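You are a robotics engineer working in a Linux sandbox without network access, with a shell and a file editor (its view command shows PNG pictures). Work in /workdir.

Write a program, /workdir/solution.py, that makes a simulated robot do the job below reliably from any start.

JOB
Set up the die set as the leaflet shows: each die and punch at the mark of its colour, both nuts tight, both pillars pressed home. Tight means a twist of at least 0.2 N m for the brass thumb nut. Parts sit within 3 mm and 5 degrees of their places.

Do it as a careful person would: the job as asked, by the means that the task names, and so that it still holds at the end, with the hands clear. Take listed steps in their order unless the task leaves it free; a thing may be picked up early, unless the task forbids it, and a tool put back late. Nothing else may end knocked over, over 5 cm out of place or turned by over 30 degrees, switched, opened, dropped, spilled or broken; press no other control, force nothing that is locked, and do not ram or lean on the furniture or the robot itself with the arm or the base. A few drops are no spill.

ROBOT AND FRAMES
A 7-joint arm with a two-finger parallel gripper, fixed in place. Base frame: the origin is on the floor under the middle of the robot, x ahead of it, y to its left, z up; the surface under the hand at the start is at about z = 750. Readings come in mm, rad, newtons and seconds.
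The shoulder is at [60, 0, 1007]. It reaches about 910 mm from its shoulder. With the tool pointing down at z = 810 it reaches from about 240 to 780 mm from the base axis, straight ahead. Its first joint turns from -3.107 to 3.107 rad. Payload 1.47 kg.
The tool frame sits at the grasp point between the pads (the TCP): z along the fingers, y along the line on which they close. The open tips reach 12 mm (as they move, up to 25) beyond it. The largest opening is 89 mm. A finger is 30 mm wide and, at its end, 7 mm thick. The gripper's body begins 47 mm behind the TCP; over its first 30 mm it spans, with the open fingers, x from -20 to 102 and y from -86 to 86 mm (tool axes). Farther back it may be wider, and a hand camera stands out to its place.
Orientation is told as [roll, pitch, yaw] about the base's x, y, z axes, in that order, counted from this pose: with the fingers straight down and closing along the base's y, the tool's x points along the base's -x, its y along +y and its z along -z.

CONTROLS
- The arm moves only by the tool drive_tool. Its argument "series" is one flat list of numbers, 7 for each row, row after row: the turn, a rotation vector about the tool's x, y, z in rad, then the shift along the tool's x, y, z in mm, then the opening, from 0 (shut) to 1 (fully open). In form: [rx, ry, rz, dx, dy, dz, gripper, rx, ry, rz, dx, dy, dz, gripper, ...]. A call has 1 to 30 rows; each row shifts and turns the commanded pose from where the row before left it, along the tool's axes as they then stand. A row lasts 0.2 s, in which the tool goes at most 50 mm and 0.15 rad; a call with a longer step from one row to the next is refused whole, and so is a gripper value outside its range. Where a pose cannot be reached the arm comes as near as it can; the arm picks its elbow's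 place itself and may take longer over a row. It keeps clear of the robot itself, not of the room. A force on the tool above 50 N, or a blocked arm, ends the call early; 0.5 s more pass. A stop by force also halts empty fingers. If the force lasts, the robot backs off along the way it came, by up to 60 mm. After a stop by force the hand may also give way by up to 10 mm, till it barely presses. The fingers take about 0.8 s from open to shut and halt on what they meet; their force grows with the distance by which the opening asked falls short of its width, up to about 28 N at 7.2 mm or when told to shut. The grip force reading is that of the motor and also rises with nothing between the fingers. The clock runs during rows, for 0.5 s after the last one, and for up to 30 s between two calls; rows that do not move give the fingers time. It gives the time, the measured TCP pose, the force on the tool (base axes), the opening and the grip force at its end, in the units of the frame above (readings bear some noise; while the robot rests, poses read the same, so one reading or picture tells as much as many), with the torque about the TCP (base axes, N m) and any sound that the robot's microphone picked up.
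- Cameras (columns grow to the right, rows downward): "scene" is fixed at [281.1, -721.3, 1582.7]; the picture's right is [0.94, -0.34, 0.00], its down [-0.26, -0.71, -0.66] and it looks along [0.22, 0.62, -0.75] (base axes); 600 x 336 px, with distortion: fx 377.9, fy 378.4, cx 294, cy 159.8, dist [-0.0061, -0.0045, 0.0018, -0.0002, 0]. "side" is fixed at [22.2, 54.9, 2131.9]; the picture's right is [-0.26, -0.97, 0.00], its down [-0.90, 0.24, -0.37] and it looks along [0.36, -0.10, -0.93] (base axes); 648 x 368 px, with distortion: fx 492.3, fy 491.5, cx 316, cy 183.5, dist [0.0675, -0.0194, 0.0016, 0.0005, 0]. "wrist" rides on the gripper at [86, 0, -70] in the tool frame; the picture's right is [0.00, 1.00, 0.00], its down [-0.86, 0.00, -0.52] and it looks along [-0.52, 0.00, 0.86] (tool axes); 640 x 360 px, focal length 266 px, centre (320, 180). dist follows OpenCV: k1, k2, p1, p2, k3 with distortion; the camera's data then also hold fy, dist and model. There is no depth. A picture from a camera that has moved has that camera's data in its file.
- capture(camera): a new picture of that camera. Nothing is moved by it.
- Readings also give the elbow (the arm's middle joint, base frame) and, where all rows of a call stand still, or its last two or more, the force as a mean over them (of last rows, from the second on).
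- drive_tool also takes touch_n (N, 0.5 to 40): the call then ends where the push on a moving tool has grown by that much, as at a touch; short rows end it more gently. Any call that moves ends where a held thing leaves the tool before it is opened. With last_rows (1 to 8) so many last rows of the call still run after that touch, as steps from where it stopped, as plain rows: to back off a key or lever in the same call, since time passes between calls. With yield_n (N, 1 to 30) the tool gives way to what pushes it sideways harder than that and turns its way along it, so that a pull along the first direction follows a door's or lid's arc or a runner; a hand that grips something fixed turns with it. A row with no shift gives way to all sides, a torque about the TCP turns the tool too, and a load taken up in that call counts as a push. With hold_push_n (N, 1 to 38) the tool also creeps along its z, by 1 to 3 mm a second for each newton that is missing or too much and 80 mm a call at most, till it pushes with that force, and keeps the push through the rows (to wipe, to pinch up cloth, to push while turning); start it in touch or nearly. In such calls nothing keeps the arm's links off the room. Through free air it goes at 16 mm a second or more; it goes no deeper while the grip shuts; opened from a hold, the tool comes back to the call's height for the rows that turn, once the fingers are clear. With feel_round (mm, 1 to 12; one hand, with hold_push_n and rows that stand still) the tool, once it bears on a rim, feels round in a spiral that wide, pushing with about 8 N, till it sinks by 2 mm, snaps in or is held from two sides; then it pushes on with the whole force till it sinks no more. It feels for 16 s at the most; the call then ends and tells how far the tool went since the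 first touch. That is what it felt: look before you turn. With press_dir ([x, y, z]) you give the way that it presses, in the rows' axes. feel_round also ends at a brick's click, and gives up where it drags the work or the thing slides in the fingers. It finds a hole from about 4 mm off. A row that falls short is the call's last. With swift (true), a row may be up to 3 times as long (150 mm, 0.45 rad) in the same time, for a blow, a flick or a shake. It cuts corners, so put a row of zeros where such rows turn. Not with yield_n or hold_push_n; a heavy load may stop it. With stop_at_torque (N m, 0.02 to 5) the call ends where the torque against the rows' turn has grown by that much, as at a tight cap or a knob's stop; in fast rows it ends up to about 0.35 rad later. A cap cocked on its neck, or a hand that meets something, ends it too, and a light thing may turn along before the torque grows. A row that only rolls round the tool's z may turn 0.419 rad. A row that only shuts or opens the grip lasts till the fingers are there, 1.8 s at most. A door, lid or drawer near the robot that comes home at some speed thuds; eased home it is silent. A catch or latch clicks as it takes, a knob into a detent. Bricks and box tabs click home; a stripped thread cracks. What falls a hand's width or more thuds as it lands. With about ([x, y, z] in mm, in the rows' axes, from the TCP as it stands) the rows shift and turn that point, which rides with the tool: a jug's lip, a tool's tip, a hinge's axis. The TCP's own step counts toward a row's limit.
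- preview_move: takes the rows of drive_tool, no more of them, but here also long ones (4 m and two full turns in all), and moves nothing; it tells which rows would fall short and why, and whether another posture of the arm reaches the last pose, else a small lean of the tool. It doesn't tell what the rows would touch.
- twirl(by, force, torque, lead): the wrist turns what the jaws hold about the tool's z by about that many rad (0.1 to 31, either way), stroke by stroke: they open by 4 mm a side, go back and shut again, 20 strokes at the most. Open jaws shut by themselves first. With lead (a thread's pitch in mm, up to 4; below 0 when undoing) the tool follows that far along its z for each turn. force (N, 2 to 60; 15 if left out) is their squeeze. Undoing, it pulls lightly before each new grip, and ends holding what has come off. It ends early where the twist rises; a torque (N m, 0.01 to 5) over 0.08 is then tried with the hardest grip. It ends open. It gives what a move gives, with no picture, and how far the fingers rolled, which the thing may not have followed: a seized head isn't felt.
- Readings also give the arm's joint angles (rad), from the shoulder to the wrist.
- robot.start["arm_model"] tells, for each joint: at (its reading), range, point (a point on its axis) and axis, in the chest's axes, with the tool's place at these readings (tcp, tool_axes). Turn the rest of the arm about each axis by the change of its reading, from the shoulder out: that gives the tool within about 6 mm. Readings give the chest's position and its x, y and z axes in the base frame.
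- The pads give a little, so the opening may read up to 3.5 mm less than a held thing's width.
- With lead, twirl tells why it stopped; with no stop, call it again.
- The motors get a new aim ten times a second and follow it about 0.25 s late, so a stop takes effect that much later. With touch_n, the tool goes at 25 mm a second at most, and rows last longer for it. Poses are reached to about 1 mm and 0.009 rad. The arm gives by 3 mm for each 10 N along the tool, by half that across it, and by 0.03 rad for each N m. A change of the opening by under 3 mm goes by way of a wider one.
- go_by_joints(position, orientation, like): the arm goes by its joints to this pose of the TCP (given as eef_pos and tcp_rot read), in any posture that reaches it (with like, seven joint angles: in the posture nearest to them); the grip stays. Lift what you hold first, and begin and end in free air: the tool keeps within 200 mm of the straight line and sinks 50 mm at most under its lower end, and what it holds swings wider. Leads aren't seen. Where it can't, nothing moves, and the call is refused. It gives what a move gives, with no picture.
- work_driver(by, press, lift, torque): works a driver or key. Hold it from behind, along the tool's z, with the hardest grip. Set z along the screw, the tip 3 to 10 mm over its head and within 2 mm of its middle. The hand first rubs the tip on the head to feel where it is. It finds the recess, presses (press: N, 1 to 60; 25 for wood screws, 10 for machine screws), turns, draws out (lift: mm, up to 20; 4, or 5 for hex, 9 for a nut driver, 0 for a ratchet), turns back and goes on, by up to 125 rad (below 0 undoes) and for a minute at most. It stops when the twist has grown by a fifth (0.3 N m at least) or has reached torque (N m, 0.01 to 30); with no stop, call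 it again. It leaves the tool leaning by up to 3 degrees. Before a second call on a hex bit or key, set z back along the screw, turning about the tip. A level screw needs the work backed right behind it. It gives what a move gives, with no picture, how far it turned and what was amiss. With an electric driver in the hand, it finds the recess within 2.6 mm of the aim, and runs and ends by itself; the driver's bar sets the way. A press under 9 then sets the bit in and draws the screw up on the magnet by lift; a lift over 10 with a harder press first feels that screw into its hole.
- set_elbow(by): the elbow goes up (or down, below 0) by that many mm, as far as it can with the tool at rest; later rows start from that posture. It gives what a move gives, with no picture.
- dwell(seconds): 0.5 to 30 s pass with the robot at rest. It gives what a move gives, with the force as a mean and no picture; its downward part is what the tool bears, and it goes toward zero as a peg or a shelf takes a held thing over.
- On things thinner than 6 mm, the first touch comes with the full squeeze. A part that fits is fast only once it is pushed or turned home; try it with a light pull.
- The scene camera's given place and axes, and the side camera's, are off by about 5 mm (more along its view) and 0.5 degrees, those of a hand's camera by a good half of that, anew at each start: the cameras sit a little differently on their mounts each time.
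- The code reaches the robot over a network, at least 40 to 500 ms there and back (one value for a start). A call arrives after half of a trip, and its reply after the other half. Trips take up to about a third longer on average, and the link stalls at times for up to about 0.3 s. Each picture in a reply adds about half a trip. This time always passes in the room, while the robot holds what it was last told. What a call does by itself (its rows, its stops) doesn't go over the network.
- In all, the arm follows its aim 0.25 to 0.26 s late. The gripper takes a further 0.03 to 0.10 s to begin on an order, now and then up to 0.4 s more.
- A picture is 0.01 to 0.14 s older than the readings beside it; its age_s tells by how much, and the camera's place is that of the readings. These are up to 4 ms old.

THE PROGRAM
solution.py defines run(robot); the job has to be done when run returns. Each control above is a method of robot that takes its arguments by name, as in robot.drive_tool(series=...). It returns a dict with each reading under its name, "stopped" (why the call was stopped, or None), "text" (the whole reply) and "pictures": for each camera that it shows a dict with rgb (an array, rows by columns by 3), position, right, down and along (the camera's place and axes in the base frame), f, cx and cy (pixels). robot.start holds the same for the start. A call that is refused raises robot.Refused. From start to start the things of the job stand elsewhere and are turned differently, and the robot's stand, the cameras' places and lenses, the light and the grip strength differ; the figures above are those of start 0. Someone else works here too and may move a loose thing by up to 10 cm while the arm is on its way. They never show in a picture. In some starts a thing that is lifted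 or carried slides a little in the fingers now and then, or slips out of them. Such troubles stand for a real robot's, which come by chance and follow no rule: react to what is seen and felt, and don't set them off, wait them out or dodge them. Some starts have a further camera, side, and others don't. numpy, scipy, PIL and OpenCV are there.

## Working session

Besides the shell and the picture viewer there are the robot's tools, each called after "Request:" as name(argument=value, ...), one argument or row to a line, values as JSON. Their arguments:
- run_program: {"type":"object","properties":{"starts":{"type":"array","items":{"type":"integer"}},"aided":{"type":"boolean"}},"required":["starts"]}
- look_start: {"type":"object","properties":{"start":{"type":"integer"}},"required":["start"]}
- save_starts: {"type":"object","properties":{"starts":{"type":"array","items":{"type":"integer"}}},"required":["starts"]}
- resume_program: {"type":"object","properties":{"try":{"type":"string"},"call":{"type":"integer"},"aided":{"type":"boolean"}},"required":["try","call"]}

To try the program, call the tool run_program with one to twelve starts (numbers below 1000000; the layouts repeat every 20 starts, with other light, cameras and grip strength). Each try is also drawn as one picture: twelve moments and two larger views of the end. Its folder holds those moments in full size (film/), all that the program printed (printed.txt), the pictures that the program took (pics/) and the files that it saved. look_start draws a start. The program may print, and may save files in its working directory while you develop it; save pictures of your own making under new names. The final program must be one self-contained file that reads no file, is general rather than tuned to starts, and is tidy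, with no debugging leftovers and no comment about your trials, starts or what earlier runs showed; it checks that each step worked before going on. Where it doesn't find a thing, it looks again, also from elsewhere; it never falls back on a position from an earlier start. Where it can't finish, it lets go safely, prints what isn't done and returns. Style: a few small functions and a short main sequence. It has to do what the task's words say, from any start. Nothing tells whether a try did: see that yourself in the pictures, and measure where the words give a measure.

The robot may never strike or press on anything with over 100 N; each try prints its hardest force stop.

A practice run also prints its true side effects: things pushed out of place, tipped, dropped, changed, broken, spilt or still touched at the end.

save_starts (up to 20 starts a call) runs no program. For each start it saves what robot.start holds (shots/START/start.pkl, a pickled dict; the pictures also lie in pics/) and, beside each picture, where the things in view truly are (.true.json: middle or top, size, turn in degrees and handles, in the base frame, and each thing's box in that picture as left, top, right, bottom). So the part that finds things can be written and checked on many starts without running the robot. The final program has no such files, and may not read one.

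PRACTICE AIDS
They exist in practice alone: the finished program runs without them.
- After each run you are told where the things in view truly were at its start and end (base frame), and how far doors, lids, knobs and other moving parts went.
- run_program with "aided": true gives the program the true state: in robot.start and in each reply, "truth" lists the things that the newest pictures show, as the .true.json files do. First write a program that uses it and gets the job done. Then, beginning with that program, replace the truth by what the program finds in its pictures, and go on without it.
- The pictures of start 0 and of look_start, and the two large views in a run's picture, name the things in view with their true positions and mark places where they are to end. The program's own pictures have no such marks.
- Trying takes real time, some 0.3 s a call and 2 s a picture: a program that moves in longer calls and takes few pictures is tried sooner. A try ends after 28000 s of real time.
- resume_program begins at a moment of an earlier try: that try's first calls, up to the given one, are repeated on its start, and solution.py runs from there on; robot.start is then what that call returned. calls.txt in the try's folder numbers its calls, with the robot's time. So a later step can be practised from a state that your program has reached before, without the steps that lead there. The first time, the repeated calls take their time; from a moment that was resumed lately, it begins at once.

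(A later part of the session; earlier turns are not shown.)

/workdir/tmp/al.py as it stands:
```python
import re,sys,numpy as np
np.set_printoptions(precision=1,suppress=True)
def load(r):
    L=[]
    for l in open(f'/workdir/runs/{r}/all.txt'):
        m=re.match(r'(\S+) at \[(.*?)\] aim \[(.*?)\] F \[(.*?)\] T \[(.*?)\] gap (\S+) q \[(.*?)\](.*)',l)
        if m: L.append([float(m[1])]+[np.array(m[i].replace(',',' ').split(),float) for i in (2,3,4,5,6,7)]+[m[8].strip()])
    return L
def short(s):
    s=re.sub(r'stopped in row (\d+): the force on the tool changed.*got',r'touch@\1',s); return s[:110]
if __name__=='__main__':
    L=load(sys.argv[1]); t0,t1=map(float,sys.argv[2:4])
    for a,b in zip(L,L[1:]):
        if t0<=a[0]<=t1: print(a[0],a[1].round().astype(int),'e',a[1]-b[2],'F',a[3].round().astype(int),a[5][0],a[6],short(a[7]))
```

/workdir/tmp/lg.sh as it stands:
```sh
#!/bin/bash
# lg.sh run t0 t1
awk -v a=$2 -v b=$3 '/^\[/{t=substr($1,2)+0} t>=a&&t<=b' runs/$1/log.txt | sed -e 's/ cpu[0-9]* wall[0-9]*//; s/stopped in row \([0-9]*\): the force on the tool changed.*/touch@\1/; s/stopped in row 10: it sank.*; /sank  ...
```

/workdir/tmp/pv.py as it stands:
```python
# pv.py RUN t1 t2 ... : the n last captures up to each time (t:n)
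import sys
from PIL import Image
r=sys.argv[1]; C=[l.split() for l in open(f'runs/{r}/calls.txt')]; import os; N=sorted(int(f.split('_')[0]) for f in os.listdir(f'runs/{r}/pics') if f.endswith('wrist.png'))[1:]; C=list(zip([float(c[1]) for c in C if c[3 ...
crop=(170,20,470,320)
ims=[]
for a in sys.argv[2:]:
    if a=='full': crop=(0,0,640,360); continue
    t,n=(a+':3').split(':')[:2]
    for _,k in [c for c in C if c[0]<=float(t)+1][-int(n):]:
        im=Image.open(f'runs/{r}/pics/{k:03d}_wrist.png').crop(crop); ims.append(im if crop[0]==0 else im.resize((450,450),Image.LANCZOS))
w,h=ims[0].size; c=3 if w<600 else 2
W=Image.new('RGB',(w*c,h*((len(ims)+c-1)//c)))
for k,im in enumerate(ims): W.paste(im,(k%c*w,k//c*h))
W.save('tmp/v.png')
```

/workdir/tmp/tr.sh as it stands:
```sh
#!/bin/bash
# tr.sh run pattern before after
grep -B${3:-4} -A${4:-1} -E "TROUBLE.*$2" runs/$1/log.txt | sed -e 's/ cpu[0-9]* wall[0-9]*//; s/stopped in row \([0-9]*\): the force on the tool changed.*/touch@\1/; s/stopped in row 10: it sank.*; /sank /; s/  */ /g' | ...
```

Request:
run_program(
  starts=[60,62,66,67,68,70,73,78,79,64],
)

```text
start 60: the program ran to its end; ended at 2139 s after 913 calls; force stops 0; side effects: none; picture: runs/021_start60/film.png
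truly, at the start (base frame, mm): red die middle [478.0, 194.0, 777.0], turned 62.0 degrees; stripper sleeve middle [748.0, 326.0, 762.0], turned -49.0 degrees; red punch middle [666.0, 170.0, 771.0], turned -23.0 degrees; yellow die middle [488.0, 75.0, 777.0], turned -6.0 degrees; stripper sleeve middle [742.0, 113.0, 774.0], turned 130.0 degrees; yellow punch middle [581.0, 328.0, 776.0], turned -116.0 degrees; green die middle [430.0, 251.0, 762.0], turned 90.0 degrees; stripper sleeve middle [644.0, 221.0, 774.0], turned -15.0 degrees; green punch middle [673.0, 104.0, 788.0], turned 75.0 degrees; blue die middle [544.0, 159.0, 777.0], turned -168.0 degrees; stripper sleeve middle [684.0, 317.0, 762.0], turned 65.0 degrees; blue punch middle [697.0, 215.0, 788.0], turned -90.0 degrees; guide plate middle [524.0, -377.0, 778.0], turned -90.0 degrees; spacer ring middle [432.0, -378.0, 759.0], turned 30.0 degrees; spacer ring middle [446.0, -164.0, 759.0], turned -55.0 degrees; striker plate middle [524.0, -95.0, 791.0], turned -90.0 degrees
truly, at the end (base frame, mm): red die middle [663.0, -41.0, 783.0], turned 1.0 degrees; stripper sleeve middle [662.0, -41.0, 828.0], turned -53.0 degrees; red punch middle [662.0, -41.0, 827.0], turned -139.0 degrees; yellow die middle [662.0, -78.0, 783.0], turned -96.0 degrees; stripper sleeve middle [662.0, -77.0, 828.0], turned -157.0 degrees; yellow punch middle [662.0, -77.0, 827.0], turned 159.0 degrees; green die middle [662.0, -113.0, 783.0], turned 103.0 degrees; stripper sleeve middle [662.0, -113.0, 828.0], turned -93.0 degrees; green punch middle [662.0, -113.0, 827.0], turned 1.0 degrees; blue die middle [662.0, -149.0, 783.0], turned 114.0 degrees; stripper sleeve middle [662.0, -149.0, 828.0], turned -102.0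 degrees; blue punch middle [662.0, -149.0, 827.0], turned -174.0 degrees; guide plate middle [662.0, -96.0, 812.0], turned -90.0 degrees; spacer ring middle [662.0, -7.0, 795.0], turned -68.0 degrees; spacer ring middle [663.0, -183.0, 795.0], turned 12.0 degrees; striker plate middle [662.0, -96.0, 875.0], turned -90.0 degrees
red die: the grip missed
The die set is put together.

start 62: the program ran to its end; ended at 1403 s after 544 calls; force stops 0; side effects: none; picture: runs/021_start62/film.png
truly, at the start (base frame, mm): red die middle [475.0, 277.0, 777.0], turned 166.0 degrees; stripper sleeve middle [675.0, 425.0, 762.0], turned -78.0 degrees; red punch middle [697.0, 260.0, 788.0], turned -90.0 degrees; yellow die middle [442.0, 150.0, 765.0], turned -163.0 degrees; stripper sleeve middle [743.0, 213.0, 774.0], turned -44.0 degrees; yellow punch middle [578.0, 419.0, 776.0], turned 93.0 degrees; green die middle [481.0, 378.0, 777.0], turned -146.0 degrees; stripper sleeve middle [473.0, 316.0, 774.0], turned -94.0 degrees; green punch middle [697.0, 205.0, 788.0], turned -90.0 degrees; blue die middle [527.0, 260.0, 777.0], turned -90.0 degrees; stripper sleeve middle [781.0, 411.0, 762.0], turned -123.0 degrees; blue punch middle [697.0, 315.0, 788.0], turned -90.0 degrees; guide plate middle [524.0, -277.0, 778.0], turned -90.0 degrees; spacer ring middle [767.0, -225.0, 759.0], turned 37.0 degrees; spacer ring middle [446.0, -167.0, 759.0], turned 8.0 degrees; striker plate middle [524.0, 5.0, 791.0], turned -90.0 degrees
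truly, at the end (base frame, mm): red die middle [662.0, 59.0, 783.0], turned 172.0 degrees; stripper sleeve middle [675.0, 425.0, 762.0], turned -78.0 degrees; red punch middle [697.0, 260.0, 788.0], turned -90.0 degrees; yellow die middle [662.0, 23.0, 783.0], turned 112.0 degrees; stripper sleeve middle [743.0, 213.0, 774.0], turned -44.0 degrees; yellow punch middle [578.0, 419.0, 776.0], turned 93.0 degrees; green die middle [662.0, -13.0, 783.0], turned 130.0 degrees; stripper sleeve middle [473.0, 316.0, 774.0], turned -94.0 degrees; green punch middle [697.0, 205.0, 788.0], turned -90.0 degrees; blue die middle [662.0, -50.0, 783.0], turned -170.0 degrees; stripper sleeve middle [781.0, 411.0, 762.0], turned -123.0 degrees; blue punch middle [697.0, 315.0, 788.0], turned -90.0 degrees; guide plate middle [662.0, 5.0, 812.0], turned -90.0 degrees; spacer ring middle [662.0, 94.0, 795.0], turned 123.0 degrees; spacer ring middle [662.0, -82.0, 795.0], turned 84.0 degrees; striker plate middle [524.0, 5.0, 791.0], turned -90.0 degrees
spacer: stopped in row 2: the held thing left the tool; the commanded pose is now the measured one
nut: the arm fell short
nut: the arm fell short
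nut: the arm fell short
nut: the arm fell short
nut: the arm fell short
nut: the arm fell short
nut: the arm fell short
nut: the arm fell short
nut: the arm fell short
nut: the arm fell short
nut: the arm fell short
nut: the arm fell short
nut: the arm fell short
nut: the arm fell short
nut: the arm fell short
nut: the arm fell short
nut: the arm fell short
nut: the arm fell short
Stopped: the arm fell short.
Not done: nut, nut, pillar, pillar, sleeve, sleeve, sleeve, sleeve, red punch, yellow punch, green punch, blue punch, striker plate

start 66: the program ran to its end; ended at 2454 s after 1039 calls; force stops 0; side effects: none; picture: runs/021_start66/film.png
truly, at the start (base frame, mm): red die middle [531.0, 244.0, 777.0], turned -91.0 degrees; stripper sleeve middle [591.0, 200.0, 774.0], turned 48.0 degrees; red punch middle [667.0, 166.0, 771.0], turned 3.0 degrees; yellow die middle [437.0, 74.0, 762.0], turned -88.0 degrees; stripper sleeve middle [692.0, 374.0, 762.0], turned 61.0 degrees; yellow punch middle [623.0, 380.0, 764.0], turned -114.0 degrees; green die middle [602.0, 303.0, 777.0], turned -85.0 degrees; stripper sleeve middle [507.0, 162.0, 774.0], turned 73.0 degrees; green punch middle [726.0, 148.0, 788.0], turned -142.0 degrees; blue die middle [441.0, 186.0, 763.0], turned -89.0 degrees; stripper sleeve middle [643.0, 307.0, 774.0], turned -180.0 degrees; blue punch middle [657.0, 246.0, 788.0], turned 11.0 degrees; guide plate middle [524.0, -327.0, 778.0], turned -90.0 degrees; spacer ring middle [449.0, -86.0, 759.0], turned 74.0 degrees; spacer ring middle [475.0, -133.0, 771.0], turned 172.0 degrees; striker plate middle [524.0, -45.0, 791.0], turned -90.0 degrees
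truly, at the end (base frame, mm): red die middle [662.0, 8.0, 783.0], turned -162.0 degrees; stripper sleeve middle [662.0, -63.0, 828.0], turned 95.0 degrees; red punch middle [662.0, 8.0, 827.0], turned 41.0 degrees; yellow die middle [662.0, -27.0, 783.0], turned 60.0 degrees; stripper sleeve middle [662.0, -99.0, 828.0], turned -87.0 degrees; yellow punch middle [662.0, -27.0, 827.0], turned -111.0 degrees; green die middle [662.0, -63.0, 783.0], turned -165.0 degrees; stripper sleeve middle [662.0, 8.0, 828.0], turned -15.0 degrees; green punch middle [662.0, -63.0, 827.0], turned 134.0 degrees; blue die middle [662.0, -99.0, 783.0], turned -54.0 degrees; stripper sleeve middle [662.0, -28.0, 828.0], turned -113.0 degrees; blue punch middle [662.0, -99.0, 827.0], turned 8.0 degrees; guide plate middle [662.0, -46.0, 812.0], turned -90.0 degrees; spacer ring middle [663.0, 43.0, 795.0], turned -11.0 degrees; spacer ring middle [662.0, -133.0, 795.0], turned 81.0 degrees; striker plate middle [662.0, -45.0, 875.0], turned 90.0 degrees
red die: the grip missed
red punch: the grip missed
red punch: the grip missed
The die set is put together.

start 67: the program ran to its end; ended at 2112 s after 964 calls; force stops 0; side effects: none; picture: runs/021_start67/film.png
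truly, at the start (base frame, mm): red die middle [527.0, 315.0, 777.0], turned -90.0 degrees; stripper sleeve middle [429.0, 211.0, 762.0], turned -80.0 degrees; red punch middle [697.0, 260.0, 788.0], turned -90.0 degrees; yellow die middle [498.0, 218.0, 777.0], turned -110.0 degrees; stripper sleeve middle [683.0, 422.0, 760.0], turned -177.0 degrees; yellow punch middle [775.0, 408.0, 759.0], turned -57.0 degrees; green die middle [544.0, 432.0, 763.0], turned -180.0 degrees; stripper sleeve middle [447.0, 62.0, 762.0], turned -113.0 degrees; green punch middle [691.0, 181.0, 788.0], turned -11.0 degrees; blue die middle [433.0, 279.0, 762.0], turned 90.0 degrees; stripper sleeve middle [645.0, 385.0, 774.0], turned -7.0 degrees; blue punch middle [753.0, 323.0, 788.0], turned -150.0 degrees; guide plate middle [524.0, -277.0, 778.0], turned -90.0 degrees; spacer ring middle [737.0, -231.0, 771.0], turned -88.0 degrees; spacer ring middle [575.0, -276.0, 771.0], turned 116.0 degrees; striker plate middle [431.0, -42.0, 781.0], turned 20.0 degrees
truly, at the end (base frame, mm): red die middle [662.0, 58.0, 783.0], turned -154.0 degrees; red punch middle [662.0, 59.0, 827.0], turned 167.0 degrees; yellow die middle [663.0, 23.0, 783.0], turned 167.0 degrees; stripper sleeve middle [662.0, -49.0, 828.0], turned -86.0 degrees; yellow punch middle [662.0, 23.0, 827.0], turned 89.0 degrees; green die middle [662.0, -14.0, 783.0], turned -13.0 degrees; stripper sleeve middle [663.0, -14.0, 828.0], turned 166.0 degrees; green punch middle [662.0, -13.0, 827.0], turned -111.0 degrees; blue die middle [662.0, -50.0, 783.0], turned 69.0 degrees; stripper sleeve middle [662.0, 23.0, 828.0], turned 34.0 degrees; blue punch middle [662.0, -49.0, 827.0], turned -98.0 degrees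; guide plate middle [662.0, 4.0, 812.0], turned -90.0 degrees; spacer ring middle [662.0, -84.0, 795.0], turned 147.0 degrees; spacer ring middle [663.0, 92.0, 795.0], turned 23.0 degrees; striker plate middle [662.0, 4.0, 875.0], turned -90.0 degrees; brass thumb nut middle [662.0, -83.0, 823.0], turned 97.0 degrees
The die set is put together.

start 68: the program ran to its end; ended at 1775 s after 855 calls; force stops 0; side effects: none; picture: runs/021_start68/film.png
truly, at the start (base frame, mm): red die middle [631.0, 268.0, 777.0], turned -41.0 degrees; stripper sleeve middle [549.0, -163.0, 774.0], turned 31.0 degrees; red punch middle [651.0, 163.0, 771.0], turned -143.0 degrees; yellow die middle [554.0, 139.0, 777.0], turned 20.0 degrees; stripper sleeve middle [439.0, 138.0, 762.0], turned -132.0 degrees; yellow punch middle [697.0, 363.0, 776.0], turned 139.0 degrees; green die middle [568.0, 349.0, 777.0], turned -179.0 degrees; stripper sleeve middle [644.0, 325.0, 774.0], turned -170.0 degrees; green punch middle [740.0, 138.0, 788.0], turned 69.0 degrees; blue die middle [527.0, 210.0, 777.0], turned -90.0 degrees; stripper sleeve middle [750.0, 302.0, 774.0], turned -147.0 degrees; blue punch middle [788.0, 227.0, 776.0], turned -93.0 degrees; guide plate middle [524.0, -327.0, 778.0], turned -90.0 degrees; spacer ring middle [435.0, -8.0, 759.0], turned 74.0 degrees; spacer ring middle [661.0, -272.0, 771.0], turned 111.0 degrees; striker plate middle [457.0, -86.0, 782.0], turned 10.0 degrees
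truly, at the end (base frame, mm): red die middle [662.0, 9.0, 783.0], turned -98.0 degrees; stripper sleeve middle [662.0, 8.0, 828.0], turned 102.0 degrees; red punch middle [662.0, 8.0, 827.0], turned 1.0 degrees; yellow die middle [663.0, -27.0, 783.0], turned -62.0 degrees; stripper sleeve middle [662.0, -99.0, 828.0], turned 139.0 degrees; yellow punch middle [662.0, -27.0, 827.0], turned 49.0 degrees; green die middle [662.0, -63.0, 783.0], turned 104.0 degrees; stripper sleeve middle [662.0, -63.0, 828.0], turned 116.0 degrees; green punch middle [662.0, -63.0, 827.0], turned -27.0 degrees; blue die middle [662.0, -99.0, 783.0], turned -170.0 degrees; stripper sleeve middle [662.0, -27.0, 828.0], turned -86.0 degrees; blue punch middle [662.0, -99.0, 827.0], turned -26.0 degrees; guide plate middle [662.0, -46.0, 812.0], turned -90.0 degrees; spacer ring middle [662.0, 42.0, 795.0], turned -12.0 degrees; spacer ring middle [662.0, -134.0, 795.0], turned 42.0 degrees; striker plate middle [662.0, -45.0, 875.0], turned -90.0 degrees
nut: stopped in row 7: the held thing left the tool; the commanded pose is now the measured one
The die set is put together.

start 70: the program ran to its end; ended at 2295 s after 998 calls; force stops 0; side effects: none; picture: runs/021_start70/film.png
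truly, at the start (base frame, mm): red die middle [527.0, 265.0, 777.0], turned -90.0 degrees; stripper sleeve middle [782.0, 245.0, 762.0], turned -46.0 degrees; red punch middle [734.0, 242.0, 771.0], turned -170.0 degrees; yellow die middle [474.0, 184.0, 777.0], turned -36.0 degrees; stripper sleeve middle [438.0, 364.0, 762.0], turned -66.0 degrees; yellow punch middle [655.0, 327.0, 788.0], turned -49.0 degrees; green die middle [435.0, 310.0, 765.0], turned 52.0 degrees; stripper sleeve middle [539.0, 344.0, 774.0], turned -79.0 degrees; green punch middle [652.0, 143.0, 788.0], turned 174.0 degrees; blue die middle [446.0, 260.0, 763.0], turned -92.0 degrees; stripper sleeve middle [607.0, 381.0, 760.0], turned -4.0 degrees; blue punch middle [647.0, 278.0, 788.0], turned -1.0 degrees; guide plate middle [524.0, -327.0, 778.0], turned -90.0 degrees; spacer ring middle [746.0, -288.0, 771.0], turned -12.0 degrees; spacer ring middle [432.0, -335.0, 759.0], turned 88.0 degrees; striker plate middle [425.0, 3.0, 780.0], turned -42.0 degrees
truly, at the end (base frame, mm): red die middle [662.0, 9.0, 783.0], turned -153.0 degrees; stripper sleeve middle [662.0, -63.0, 828.0], turned -134.0 degrees; red punch middle [662.0, 8.0, 827.0], turned 3.0 degrees; yellow die middle [662.0, -27.0, 783.0], turned 32.0 degrees; stripper sleeve middle [662.0, 8.0, 828.0], turned 15.0 degrees; yellow punch middle [662.0, -27.0, 827.0], turned -135.0 degrees; green die middle [662.0, -63.0, 783.0], turned -23.0 degrees; stripper sleeve middle [663.0, -27.0, 828.0], turned -45.0 degrees; green punch middle [662.0, -63.0, 827.0], turned 125.0 degrees; blue die middle [662.0, -99.0, 783.0], turned 14.0 degrees; stripper sleeve middle [662.0, -100.0, 828.0], turned -133.0 degrees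; blue punch middle [662.0, -99.0, 827.0], turned -80.0 degrees; guide plate middle [662.0, -46.0, 812.0], turned -90.0 degrees; spacer ring middle [662.0, -134.0, 795.0], turned -31.0 degrees; spacer ring middle [663.0, 43.0, 795.0], turned 178.0 degrees; striker plate middle [662.0, -46.0, 875.0], turned -90.0 degrees
red die: stopped in row 1: the held thing left the tool; the commanded pose is now the measured one
sleeve: stopped in row 1: the held thing left the tool; the commanded pose is now the measured one
sleeve: stopped in row 10: the held thing left the tool; the commanded pose is now the measured one
The die set is put together.

start 73: the program ran to its end; ended at 2314 s after 1021 calls; force stops 0; side effects: none; picture: runs/021_start73/film.png
truly, at the start (base frame, mm): red die middle [527.0, 265.0, 777.0], turned -90.0 degrees; stripper sleeve middle [450.0, 106.0, 762.0], turned 16.0 degrees; red punch middle [633.0, 206.0, 771.0], turned 104.0 degrees; yellow die middle [527.0, 155.0, 777.0], turned -90.0 degrees; stripper sleeve middle [441.0, -21.0, 762.0], turned 142.0 degrees; yellow punch middle [556.0, 314.0, 788.0], turned 12.0 degrees; green die middle [486.0, 297.0, 777.0], turned 85.0 degrees; stripper sleeve middle [671.0, 377.0, 762.0], turned 23.0 degrees; green punch middle [697.0, 155.0, 788.0], turned -90.0 degrees; blue die middle [424.0, 247.0, 765.0], turned 156.0 degrees; stripper sleeve middle [486.0, 378.0, 762.0], turned -100.0 degrees; blue punch middle [697.0, 265.0, 788.0], turned -90.0 degrees; guide plate middle [524.0, -327.0, 778.0], turned -90.0 degrees; spacer ring middle [750.0, -299.0, 771.0], turned -137.0 degrees; spacer ring middle [470.0, -302.0, 771.0], turned 167.0 degrees; striker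 plate middle [524.0, -45.0, 791.0], turned -90.0 degrees
truly, at the end (base frame, mm): red die middle [662.0, 9.0, 783.0], turned -153.0 degrees; stripper sleeve middle [662.0, 9.0, 828.0], turned 81.0 degrees; red punch middle [663.0, 9.0, 827.0], turned 74.0 degrees; yellow die middle [662.0, -28.0, 783.0], turned -102.0 degrees; stripper sleeve middle [663.0, -27.0, 828.0], turned 80.0 degrees; yellow punch middle [663.0, -27.0, 827.0], turned -66.0 degrees; green die middle [662.0, -63.0, 783.0], turned 0.0 degrees; stripper sleeve middle [662.0, -100.0, 828.0], turned -157.0 degrees; green punch middle [662.0, -63.0, 827.0], turned -19.0 degrees; blue die middle [663.0, -99.0, 783.0], turned 76.0 degrees; stripper sleeve middle [662.0, -63.0, 828.0], turned -119.0 degrees; blue punch middle [662.0, -100.0, 827.0], turned -42.0 degrees; guide plate middle [663.0, -45.0, 812.0], turned -90.0 degrees; spacer ring middle [663.0, 43.0, 795.0], turned -124.0 degrees; striker plate middle [662.0, -45.0, 875.0], turned -90.0 degrees; brass thumb nut middle [662.0, 43.0, 823.0], turned -86.0 degrees
yellow die: the grip missed
yellow die: stopped in row 15: the held thing left the tool; the commanded pose is now the measured one
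striker plate: it would not go in
The die set is put together.

start 78: the program ran to its end; ended at 2552 s after 1001 calls; force stops 0; side effects: none; picture: runs/021_start78/film.png
truly, at the start (base frame, mm): red die middle [527.0, 315.0, 777.0], turned -90.0 degrees; stripper sleeve middle [449.0, 409.0, 762.0], turned -69.0 degrees; red punch middle [763.0, 292.0, 765.0], turned -110.0 degrees; yellow die middle [589.0, 210.0, 777.0], turned 22.0 degrees; stripper sleeve middle [746.0, 24.0, 774.0], turned 22.0 degrees; yellow punch middle [656.0, 429.0, 776.0], turned 78.0 degrees; green die middle [432.0, 363.0, 763.0], turned 91.0 degrees; stripper sleeve middle [563.0, 106.0, 774.0], turned -56.0 degrees; green punch middle [697.0, 205.0, 788.0], turned -90.0 degrees; blue die middle [545.0, 270.0, 777.0], turned 112.0 degrees; stripper sleeve middle [751.0, 421.0, 762.0], turned 72.0 degrees; blue punch middle [751.0, 342.0, 788.0], turned -58.0 degrees; guide plate middle [524.0, -277.0, 778.0], turned -90.0 degrees; spacer ring middle [453.0, -144.0, 759.0], turned 90.0 degrees; spacer ring middle [533.0, -114.0, 771.0], turned -119.0 degrees; striker plate middle [456.0, 153.0, 781.0], turned -84.0 degrees
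truly, at the end (base frame, mm): red die middle [662.0, 59.0, 783.0], turned -146.0 degrees; stripper sleeve middle [662.0, 23.0, 828.0], turned -133.0 degrees; red punch middle [662.0, 59.0, 827.0], turned -158.0 degrees; yellow die middle [663.0, 23.0, 783.0], turned -54.0 degrees; stripper sleeve middle [662.0, -48.0, 828.0], turned -106.0 degrees; yellow punch middle [663.0, 23.0, 827.0], turned 135.0 degrees; green die middle [663.0, -13.0, 783.0], turned 165.0 degrees; stripper sleeve middle [662.0, 59.0, 828.0], turned 178.0 degrees; green punch middle [662.0, -13.0, 827.0], turned -172.0 degrees; blue die middle [662.0, -49.0, 783.0], turned 35.0 degrees; stripper sleeve middle [662.0, -13.0, 828.0], turned -46.0 degrees; blue punch middle [662.0, -49.0, 827.0], turned 9.0 degrees; guide plate middle [663.0, 5.0, 812.0], turned -90.0 degrees; spacer ring middle [662.0, -84.0, 795.0], turned -122.0 degrees; spacer ring middle [662.0, 93.0, 795.0], turned -157.0 degrees; striker plate middle [662.0, 5.0, 875.0], turned -90.0 degrees
spacer: stopped in row 15: the held thing left the tool; the commanded pose is now the measured one
guide plate: stopped in row 14: the held thing left the tool; the commanded pose is now the measured one
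The die set is put together.

start 79: the program ran to its end; ended at 1798 s after 797 calls; force stops 0; side effects: none; picture: runs/021_start79/film.png
truly, at the start (base frame, mm): red die middle [500.0, 331.0, 777.0], turned 152.0 degrees; stripper sleeve middle [579.0, 175.0, 774.0], turned 162.0 degrees; red punch middle [647.0, 268.0, 771.0], turned -10.0 degrees; yellow die middle [528.0, 181.0, 777.0], turned -48.0 degrees; stripper sleeve middle [443.0, 301.0, 762.0], turned 12.0 degrees; yellow punch middle [741.0, 367.0, 788.0], turned 11.0 degrees; green die middle [627.0, 428.0, 765.0], turned -45.0 degrees; stripper sleeve middle [568.0, 333.0, 774.0], turned 35.0 degrees; green punch middle [670.0, 212.0, 788.0], turned 99.0 degrees; blue die middle [565.0, 244.0, 777.0], turned -117.0 degrees; stripper sleeve middle [569.0, 388.0, 774.0], turned 141.0 degrees; blue punch middle [720.0, 303.0, 788.0], turned 113.0 degrees; guide plate middle [524.0, -277.0, 778.0], turned -90.0 degrees; spacer ring middle [780.0, -216.0, 759.0], turned -148.0 degrees; spacer ring middle [655.0, -219.0, 771.0], turned -117.0 degrees; striker plate middle [444.0, 2.0, 777.0], turned 91.0 degrees
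truly, at the end (base frame, mm): red die middle [662.0, 58.0, 783.0], turned 94.0 degrees; stripper sleeve middle [662.0, 23.0, 828.0], turned 78.0 degrees; red punch middle [662.0, 59.0, 827.0], turned -178.0 degrees; yellow die middle [662.0, 22.0, 783.0], turned -133.0 degrees; stripper sleeve middle [662.0, 59.0, 828.0], turned -78.0 degrees; yellow punch middle [662.0, 23.0, 827.0], turned 71.0 degrees; green die middle [662.0, -14.0, 783.0], turned -131.0 degrees; stripper sleeve middle [662.0, -50.0, 828.0], turned -60.0 degrees; green punch middle [662.0, -13.0, 827.0], turned 165.0 degrees; blue die middle [662.0, -50.0, 783.0], turned 159.0 degrees; stripper sleeve middle [662.0, -13.0, 828.0], turned 62.0 degrees; blue punch middle [662.0, -50.0, 827.0], turned 5.0 degrees; guide plate middle [662.0, 5.0, 812.0], turned -90.0 degrees; spacer ring middle [662.0, 93.0, 795.0], turned 142.0 degrees; spacer ring middle [662.0, -83.0, 795.0], turned 157.0 degrees; striker plate middle [662.0, 4.0, 875.0], turned 90.0 degrees
The die set is put together.

start 64: the program ran to its end; ended at 2650 s after 886 calls; force stops 0; side effects: none; picture: runs/021_start64/film.png
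truly, at the start (base frame, mm): red die middle [582.0, 230.0, 777.0], turned -50.0 degrees; stripper sleeve middle [450.0, 126.0, 762.0], turned -65.0 degrees; red punch middle [784.0, 184.0, 776.0], turned -108.0 degrees; yellow die middle [576.0, 6.0, 777.0], turned 32.0 degrees; stripper sleeve middle [581.0, 145.0, 774.0], turned 56.0 degrees; yellow punch middle [756.0, 265.0, 788.0], turned -17.0 degrees; green die middle [489.0, 274.0, 777.0], turned 0.0 degrees; stripper sleeve middle [457.0, 328.0, 762.0], turned 22.0 degrees; green punch middle [689.0, 76.0, 788.0], turned -154.0 degrees; blue die middle [507.0, 155.0, 777.0], turned 129.0 degrees; stripper sleeve middle [616.0, 82.0, 774.0], turned -148.0 degrees; blue punch middle [735.0, 221.0, 788.0], turned 20.0 degrees; guide plate middle [524.0, -377.0, 778.0], turned -90.0 degrees; spacer ring middle [525.0, -69.0, 771.0], turned -166.0 degrees; spacer ring middle [736.0, -215.0, 771.0], turned -104.0 degrees; striker plate middle [429.0, -97.0, 777.0], turned 81.0 degrees
truly, at the end (base frame, mm): red die middle [663.0, -41.0, 783.0], turned -112.0 degrees; stripper sleeve middle [662.0, -149.0, 828.0], turned -139.0 degrees; red punch middle [662.0, -41.0, 827.0], turned -143.0 degrees; yellow die middle [662.0, -77.0, 783.0], turned -47.0 degrees; stripper sleeve middle [662.0, -113.0, 828.0], turned 112.0 degrees; yellow punch middle [663.0, -77.0, 827.0], turned -120.0 degrees; green die middle [663.0, -113.0, 783.0], turned -79.0 degrees; stripper sleeve middle [662.0, -41.0, 828.0], turned -30.0 degrees; green punch middle [662.0, -113.0, 827.0], turned 103.0 degrees; blue die middle [662.0, -149.0, 783.0], turned 44.0 degrees; stripper sleeve middle [662.0, -78.0, 828.0], turned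 5.0 degrees; blue punch middle [662.0, -149.0, 827.0], turned -73.0 degrees; guide plate middle [662.0, -95.0, 812.0], turned -90.0 degrees; spacer ring middle [663.0, -7.0, 795.0], turned 113.0 degrees; spacer ring middle [662.0, -183.0, 795.0], turned 167.0 degrees; striker plate middle [663.0, -96.0, 875.0], turned -90.0 degrees
nut: the arm fell short
The die set is put together.
```

```bash
cd /workdir; grep -n -m1 TROUBLE.*short runs/021_start62/log.txt; tmp/tr.sh 021_start62 short 5 2 | head -14; tmp/tr.sh 021_start64 short 5 2
```

```text
96:TROUBLE nut the arm fell short
 twirl 1040.7 [0.3 1.4 4.3] F [-0.4 -0.2 0. ] gap 23.6 ['fingers rolled: 18.5']
 twirl 1110.6 [0.3 0.7 4.3] F [-0.2 -0.1 0.1] gap 24.1 ['fingers rolled: 18.5']
 twirl 1180.2 [-0.3 0.1 5.2] F [ 0. 0.1 -0.1] gap 24.1 ['fingers rolled: 18.5']
 twirl 1250.6 [-0.3 0.5 4.2] F [ 0. -0. 0.] gap 23.7 ['fingers rolled: 18.5']
 twirl 1320.2 [-0.3 -0.1 5. ] F [ 0.1 -0.2 0.2] gap 23.9 ['fingers rolled: 18.5']
TROUBLE nut the arm fell short
 trouble 1327.1 [ -5.8 -82.5 132.4] F [ 0. -0.5 -0.3] gap 23.9 
TROUBLE nut the arm fell short
 trouble 1331.3 [ -5.1 -80.8 164.9] F [ 0.4 -0.5 0.6] gap 23.9 
TROUBLE nut the arm fell short
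 trouble 1335.7 [ -5.6 -80.8 183.3] F [0. 0.2 1.3] gap 23.9 
TROUBLE nut the arm fell short
 trouble 1340.1 [ -5. -80. 193.9] F [-0.5 0. -0.3] gap 23.9 
TROUBLE nut the arm fell short
 twirl 938.2 [0.1 0.2 1. ] F [ 0.2 -0. -0. ] gap 39.9 ['fingers rolled: 15.359']
 twirl 1006.5 [0.2 0.8 0.3] F [-0.4 -0.2 0.2] gap 38.2 ['fingers rolled: 15.359']
 twirl 1072.0 [ 0.4 -0.2 -0.1] F [0.3 0. 0. ] gap 39.4 ['fingers rolled: 12.235']
 twirl 1142.2 [-0.1 -0.6 0.3] F [-0.2 0.1 0.1] gap 39.4 ['fingers rolled: 15.359']
 twirl 1214.6 [-1.3 -0.5 -1.3] F [ 0.2 0. -0.3] gap 39.4 ['fingers rolled: 15.359']
TROUBLE nut the arm fell short
 trouble 1226.7 [ -6.2 95. 128.1] F [-0.6 0. 0.4] gap 39.4 
 round nut 0.85
```

```bash
cd /workdir && tmp/lg.sh 021_start62 600 900 | head -32; echo; tmp/lg.sh 021_start64 650 1500 | grep -E 'twirl|inspect|TROUBLE'; echo; python3 tmp/al.py 021_start62 825 1332 | cut -c1-130; python3 tmp/pv.py 021_start62 830:3
```

```text
[602s p73] spacer inspect [-215.5 -172. 0.2] tilt 0
 plan 0.5 w 20 pitch 5.0 lean 5.0 5.0 to [ -0. -88. 36.] 1.0
 at take 612.8 [ 0.3 0.8 -0.1] F [ 0.1 -0.4 -0.3] gap 26.6 
 down 627.6 [0.3 0.4 0.1] F [ 0.7 -0.1 1.1] gap 20.0 touch@24
 round spacer 0.68
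[646s p76] spacer inspect [ 0.1 -87.3 35.6] tilt 0
 bar guide plate 0.57
[660s p79] guide plate inspect [-137.3 -281.6 20.6] tilt 0
 plan 0.4 w 48 pitch 0.0 lean 0.0 0.0 to [ 0. 0. 54.] 1.0
 at take 675.7 [ 0.2 -0. 0.7] F [ 0.4 -0.2 0. ] gap 55.4 
 down 689.4 [ 0.1 -0.1 0.8] F [-0.4 0. -1.8] gap 47.8 touch@14
 bar guide plate 0.74
[708s p82] guide plate inspect [ 0.1 -0.1 54.4] tilt 0
 round nut 0.88
[731s p86] nut inspect [ -42.4 -433.1 14.2] tilt 180
 plan 14.5 w 25.4 pitch 115.0 lean 65.0 25.0 to [-100. -297. 27.9] 0.0
 at take 745.8 [ 0.2 0.3 -1.2] F [ 0. -0.8 0.3] gap 32.1 
 down 763.4 [ 0.1 -0.3 -2.3] F [-0.3 0.2 -0.1] gap 25.5 touch@8
 round nut 0.58
[782s p89] nut inspect [-112.1 -279.4 25.8] tilt 85
 plan 3.7 w 25.4 pitch 60.0 lean 25.0 60.0 to [ 0. -88. 73.5] 1.0
 at take 792.6 [ 0.2 -0.1 0.1] F [-0.2 -0.2 -0.5] gap 32.1 
 down 810.0 [ 0. -1. -5.9] F [ 0.4 0.3 -1.2] gap 26.5 
 round nut 0.63
[831s p92] nut inspect [ 0.9 -88.1 63.2] tilt 0
 twirl 900.0 [0.7 0.6 4.4] F [0.1 0.1 0.1] gap 23.9 ['fingers rolled: 19.024']
 twirl 971.5 [ 0.7 -0.2 3.6] F [0. 0.1 0. ] gap 24.7 ['fingers rolled: 18.5']
 twirl 1040.7 [0.3 1.4 4.3] F [-0.4 -0.2 0. ] gap 23.6 ['fingers rolled: 18.5']
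 twirl 1110.6 [0.3 0.7 4.3] F [-0.2 -0.1 0.1] gap 24.1 ['fingers rolled: 18.5']
 twirl 1180.2 [-0.3 0.1 5.2] F [ 0. 0.1 -0.1] gap 24.1 ['fingers rolled: 18.5']
 twirl 1250.6 [-0.3 0.5 4.2] F [ 0. -0. 0.] gap 23.7 ['fingers rolled: 18.5']
 twirl 1320.2 [-0.3 -0.1 5. ] F [ 0.1 -0.2 0.2] gap 23.9 ['fingers rolled: 18.5']

[650s p70] guide plate inspect [ 0.3 0.3 54.1] tilt 0
[676s p74] nut inspect [ -8.1 -353.1 13.6] tilt 0
[728s p78] nut inspect [ 0.2 88.1 74.7] tilt 0
 twirl 798.0 [ 0.2 -0.3 5. ] F [ 0. -0. 0.] gap 39.0 ['fingers rolled: 18.85']
 twirl 867.6 [0.5 0. 1.2] F [-0.1 0.2 -0.2] gap 39.6 ['fingers rolled: 18.85']
 twirl 938.2 [0.1 0.2 1. ] F [ 0.2 -0. -0. ] gap 39.9 ['fingers rolled: 15.359']
 twirl 1006.5 [0.2 0.8 0.3] F [-0.4 -0.2 0.2] gap 38.2 ['fingers rolled: 15.359']
 twirl 1072.0 [ 0.4 -0.2 -0.1] F [0.3 0. 0. ] gap 39.4 ['fingers rolled: 12.235']
 twirl 1142.2 [-0.1 -0.6 0.3] F [-0.2 0.1 0.1] gap 39.4 ['fingers rolled: 15.359']
 twirl 1214.6 [-1.3 -0.5 -1.3] F [ 0.2 0. -0.3] gap 39.4 ['fingers rolled: 15.359']
TROUBLE nut the arm fell short
[1257s p82] nut inspect [ 0.3 88. 67.4] tilt 0
 twirl 1323.9 [ 0.3 -0.1 1.6] F [-0.1 -0.1 -0.1] gap 39.7 the twist at the wrist rose to the torque asked for ['fingers rolled: 10.28']
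[1346s p86] nut inspect [ 0.2 88. 67.4] tilt 0
[1366s p90] nut inspect [ -55. -312. 14.1] tilt 0
[1422s p93] nut inspect [ -0. -88. 74.9] tilt 0
 twirl 1493.4 [ 0.3 -0.3 6.5] F [-0.1 -0.1 0.3] gap 39.6 ['fingers rolled: 19.024']
 twirl 1562.7 [-0. -0.1 3.8] F [ 0.2 -0.1 0. ] gap 39.6 ['fingers rolled: 19.024']
 twirl 1635.7 [0.2 0.6 3.4] F [ 0.3 -0.1 0. ] gap 39.6 ['fingers rolled: 11.537']
 twirl 1701.7 [-0.4 -0.9 2.4] F [ 0.4 0.1 -0. ] gap 38.8 ['fingers rolled: 15.882']
 twirl 1776.7 [-0.4 -0.4 1.7] F [0.1 0.1 0.1] gap 38.8 ['fingers rolled: 14.853']
 twirl 1830.5 [0.4 1.7 1.8] F [ 0. 0.1 -0.1] gap 39.2 it turns too hard, or the strokes slip, at about 0.27 N m ['fingers rolled: 7.61']
 twirl 1873.8 [-0.3 0.2 3. ] F [ 0. 0.1 -0.2] gap 38.6 the twist at the wrist rose to the torque asked for ['fingers rolled: 4.73']

825.4 [-65 -80 176] e [ 0.5 -0.6  0.1] F [ 0  0 -1] 10.5 [ 0.2  0.  -0.3  2.3  0.   0.3 -0. ] 
826.8 [-65 -80 176] e [ 0.6 -0.4  0.1] F [0 0 1] 10.5 [ 0.2  0.  -0.3  2.3  0.   0.3 -0. ] 
829.4 [ -52 -131  176] e [ 1.2 -0.7  0.7] F [0 0 0] 10.5 [-0.1  0.3 -0.3  1.9  0.8  0.9 -0.6] 
830.7 [ -52 -130  176] e [ 1.  -0.4  0.5] F [0 0 0] 10.5 [-0.1  0.3 -0.3  1.9  0.8  0.9 -0.6] 
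833.8 [  0 -89 128] e [-0.2 -0.6  0.3] F [0 0 0] 10.5 [ 0.2  0.6 -0.4  1.6  0.2  1.1 -0.3] 
834.7 [  0 -89 128] e [-0.3 -0.6  0.2] F [0 1 0] 10.5 [ 0.2  0.6 -0.4  1.6  0.2  1.1 -0.3] 
836.5 [  0 -89 128] e [-0.3 -0.6  0.2] F [0 0 0] 32.5 [ 0.2  0.6 -0.4  1.6  0.2  1.1 -0.3] 
837.3 [  0 -89 128] e [-0.3 -0.6  0.2] F [ 0 -1  0] 32.5 [ 0.2  0.6 -0.4  1.6  0.2  1.1 -0.3] 
839.5 [  0 -88 101] e [-0.3  0.5  0.5] F [-1  0  0] 32.5 [ 0.1  0.6 -0.4  1.6  0.2  1.  -0.3] 
900.0 [  1 -87 102] e [0. 0. 0.] F [0 0 0] 23.9 [ 0.4  0.7 -0.7  1.6  0.5  1.   2.9] ['fingers rolled: 19.024']
900.8 [  1 -87 102] e [0. 0. 0.] F [ 0 -1  0] 23.9 [ 0.4  0.7 -0.7  1.6  0.5  1.   2.9] 
902.4 [  1 -87 102] e [1.1 1.1 1.3] F [0 0 0] 23.9 [ 0.7  1.4 -1.7  1.5  1.4  1.7  3.1] 
971.5 [  1 -88 102] e [0. 0. 0.] F [ 0 -1 -1] 24.7 [ 0.5  0.7 -0.8  1.6  0.6  1.1  3. ] ['fingers rolled: 18.5']
972.3 [  1 -88 102] e [0. 0. 0.] F [-1  1  0] 24.7 [ 0.5  0.7 -0.8  1.6  0.6  1.1  3. ] 
973.7 [  1 -88 102] e [ 0.9 -0.1  1.7] F [ 0 -1  0] 24.7 [ 0.7  1.5 -1.8  1.5  1.5  1.7  3.1] 
1040.7 [  0 -87 102] e [0. 0. 0.] F [ 0  1 -1] 23.6 [ 0.5  0.8 -0.9  1.6  0.6  1.1  3. ] ['fingers rolled: 18.5']
1041.4 [  0 -87 102] e [ 0.   0.  -0.1] F [-1 -1  1] 23.6 [ 0.5  0.8 -0.9  1.6  0.6  1.1  3. ] 
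1043.2 [ -1 -85 102] e [-1.1  2.8  1.6] F [0 0 0] 23.6 [ 0.7  1.6 -1.9  1.5  1.6  1.8  3.1] 
1110.6 [  0 -87 102] e [0. 0. 0.] F [ 0  0 -1] 24.1 [ 0.5  0.8 -0.9  1.6  0.6  1.1  3. ] ['fingers rolled: 18.5']
1111.4 [  0 -87 102] e [0. 0. 0.] F [ 0 -1  0] 24.1 [ 0.5  0.8 -0.9  1.6  0.6  1.1  3. ] 
1112.9 [  0 -88 102] e [-0.2  0.4  1.3] F [ 0 -1  1] 24.1 [ 0.7  1.6 -1.8  1.5  1.6  1.8  3.1] 
1180.2 [  0 -88 103] e [0. 0. 0.] F [0 0 0] 24.1 [ 0.5  0.8 -0.9  1.6  0.6  1.1  3. ] ['fingers rolled: 18.5']
1181.1 [  0 -88 103] e [0. 0. 0.] F [1 0 0] 24.1 [ 0.5  0.8 -0.9  1.6  0.6  1.1  3. ] 
1182.7 [ -2 -87 103] e [-2.   0.6  2.5] F [ 0 -1  1] 24.1 [ 0.7  1.6 -1.8  1.5  1.6  1.8  3.1] 
1250.6 [  0 -88 102] e [0. 0. 0.] F [ 0 -1  0] 23.7 [ 0.5  0.8 -0.9  1.6  0.6  1.1  3. ] ['fingers rolled: 18.5']
1251.4 [  0 -88 102] e [ 0.   0.  -0.1] F [0 0 0] 23.7 [ 0.5  0.8 -0.9  1.6  0.6  1.1  3. ] 
1252.8 [ -1 -87 101] e [-0.8  1.3  0.8] F [0 0 1] 23.7 [ 0.7  1.6 -1.8  1.5  1.6  1.8  3.1] 
1320.2 [  0 -88 103] e [0. 0. 0.] F [0 0 0] 23.9 [ 0.5  0.8 -0.9  1.6  0.6  1.1  3. ] ['fingers rolled: 18.5']
1321.0 [  0 -88 103] e [0. 0. 0.] F [ 1  0 -1] 23.9 [ 0.5  0.8 -0.9  1.6  0.6  1.1  3. ] 
1322.7 [ -1 -88 129] e [-0.5 -0.2  1.2] F [0 0 0] 23.9 [ 0.5  0.7 -0.9  1.6  0.6  1.1  3. ] 
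1325.5 [ -6 -83 132] e [0. 0. 0.] F [ 0 -1  0] 23.9 [ 0.8  1.5 -1.8  1.6  1.5  1.8  3.1] 
1327.1 [ -6 -82 132] e [-0.1  0.4  0. ] F [0 0 0] 23.9 [ 0.8  1.5 -1.8  1.6  1.5  1.7  3.1] 
1329.1 [ -5 -82 166] e [-0.1 -0.2 -6.4] F [ 0 -1 -1] 23.9 [ 0.7  1.5 -1.9  1.5  1.5  1.9  3.1] 
1330.5 [ -5 -82 166] e [0. 0. 0.] F [0 1 0] 23.9 [ 0.7  1.5 -1.9  1.5  1.5  1.9  3.1] 
1331.3 [ -5 -81 165] e [ 0.   1.4 -1. ] F [0 0 1] 23.9 [ 0.7  1.5 -1.9  1.5  1.5  1.9  3.1] 
```

```bash
cd /workdir && sed -i 's/^crop=(170,20,470,320)/crop=(245,55,395,205)/' tmp/pv.py && python3 tmp/pv.py 021_start62 782:3 831:3; grep -E ' (867\.6|86[89]\.[0-9]|870\.[0-9]) s' runs/021_start64/calls.txt
```

```text
373 867.6 s twirl
374 868.6 s go_by_joints
```

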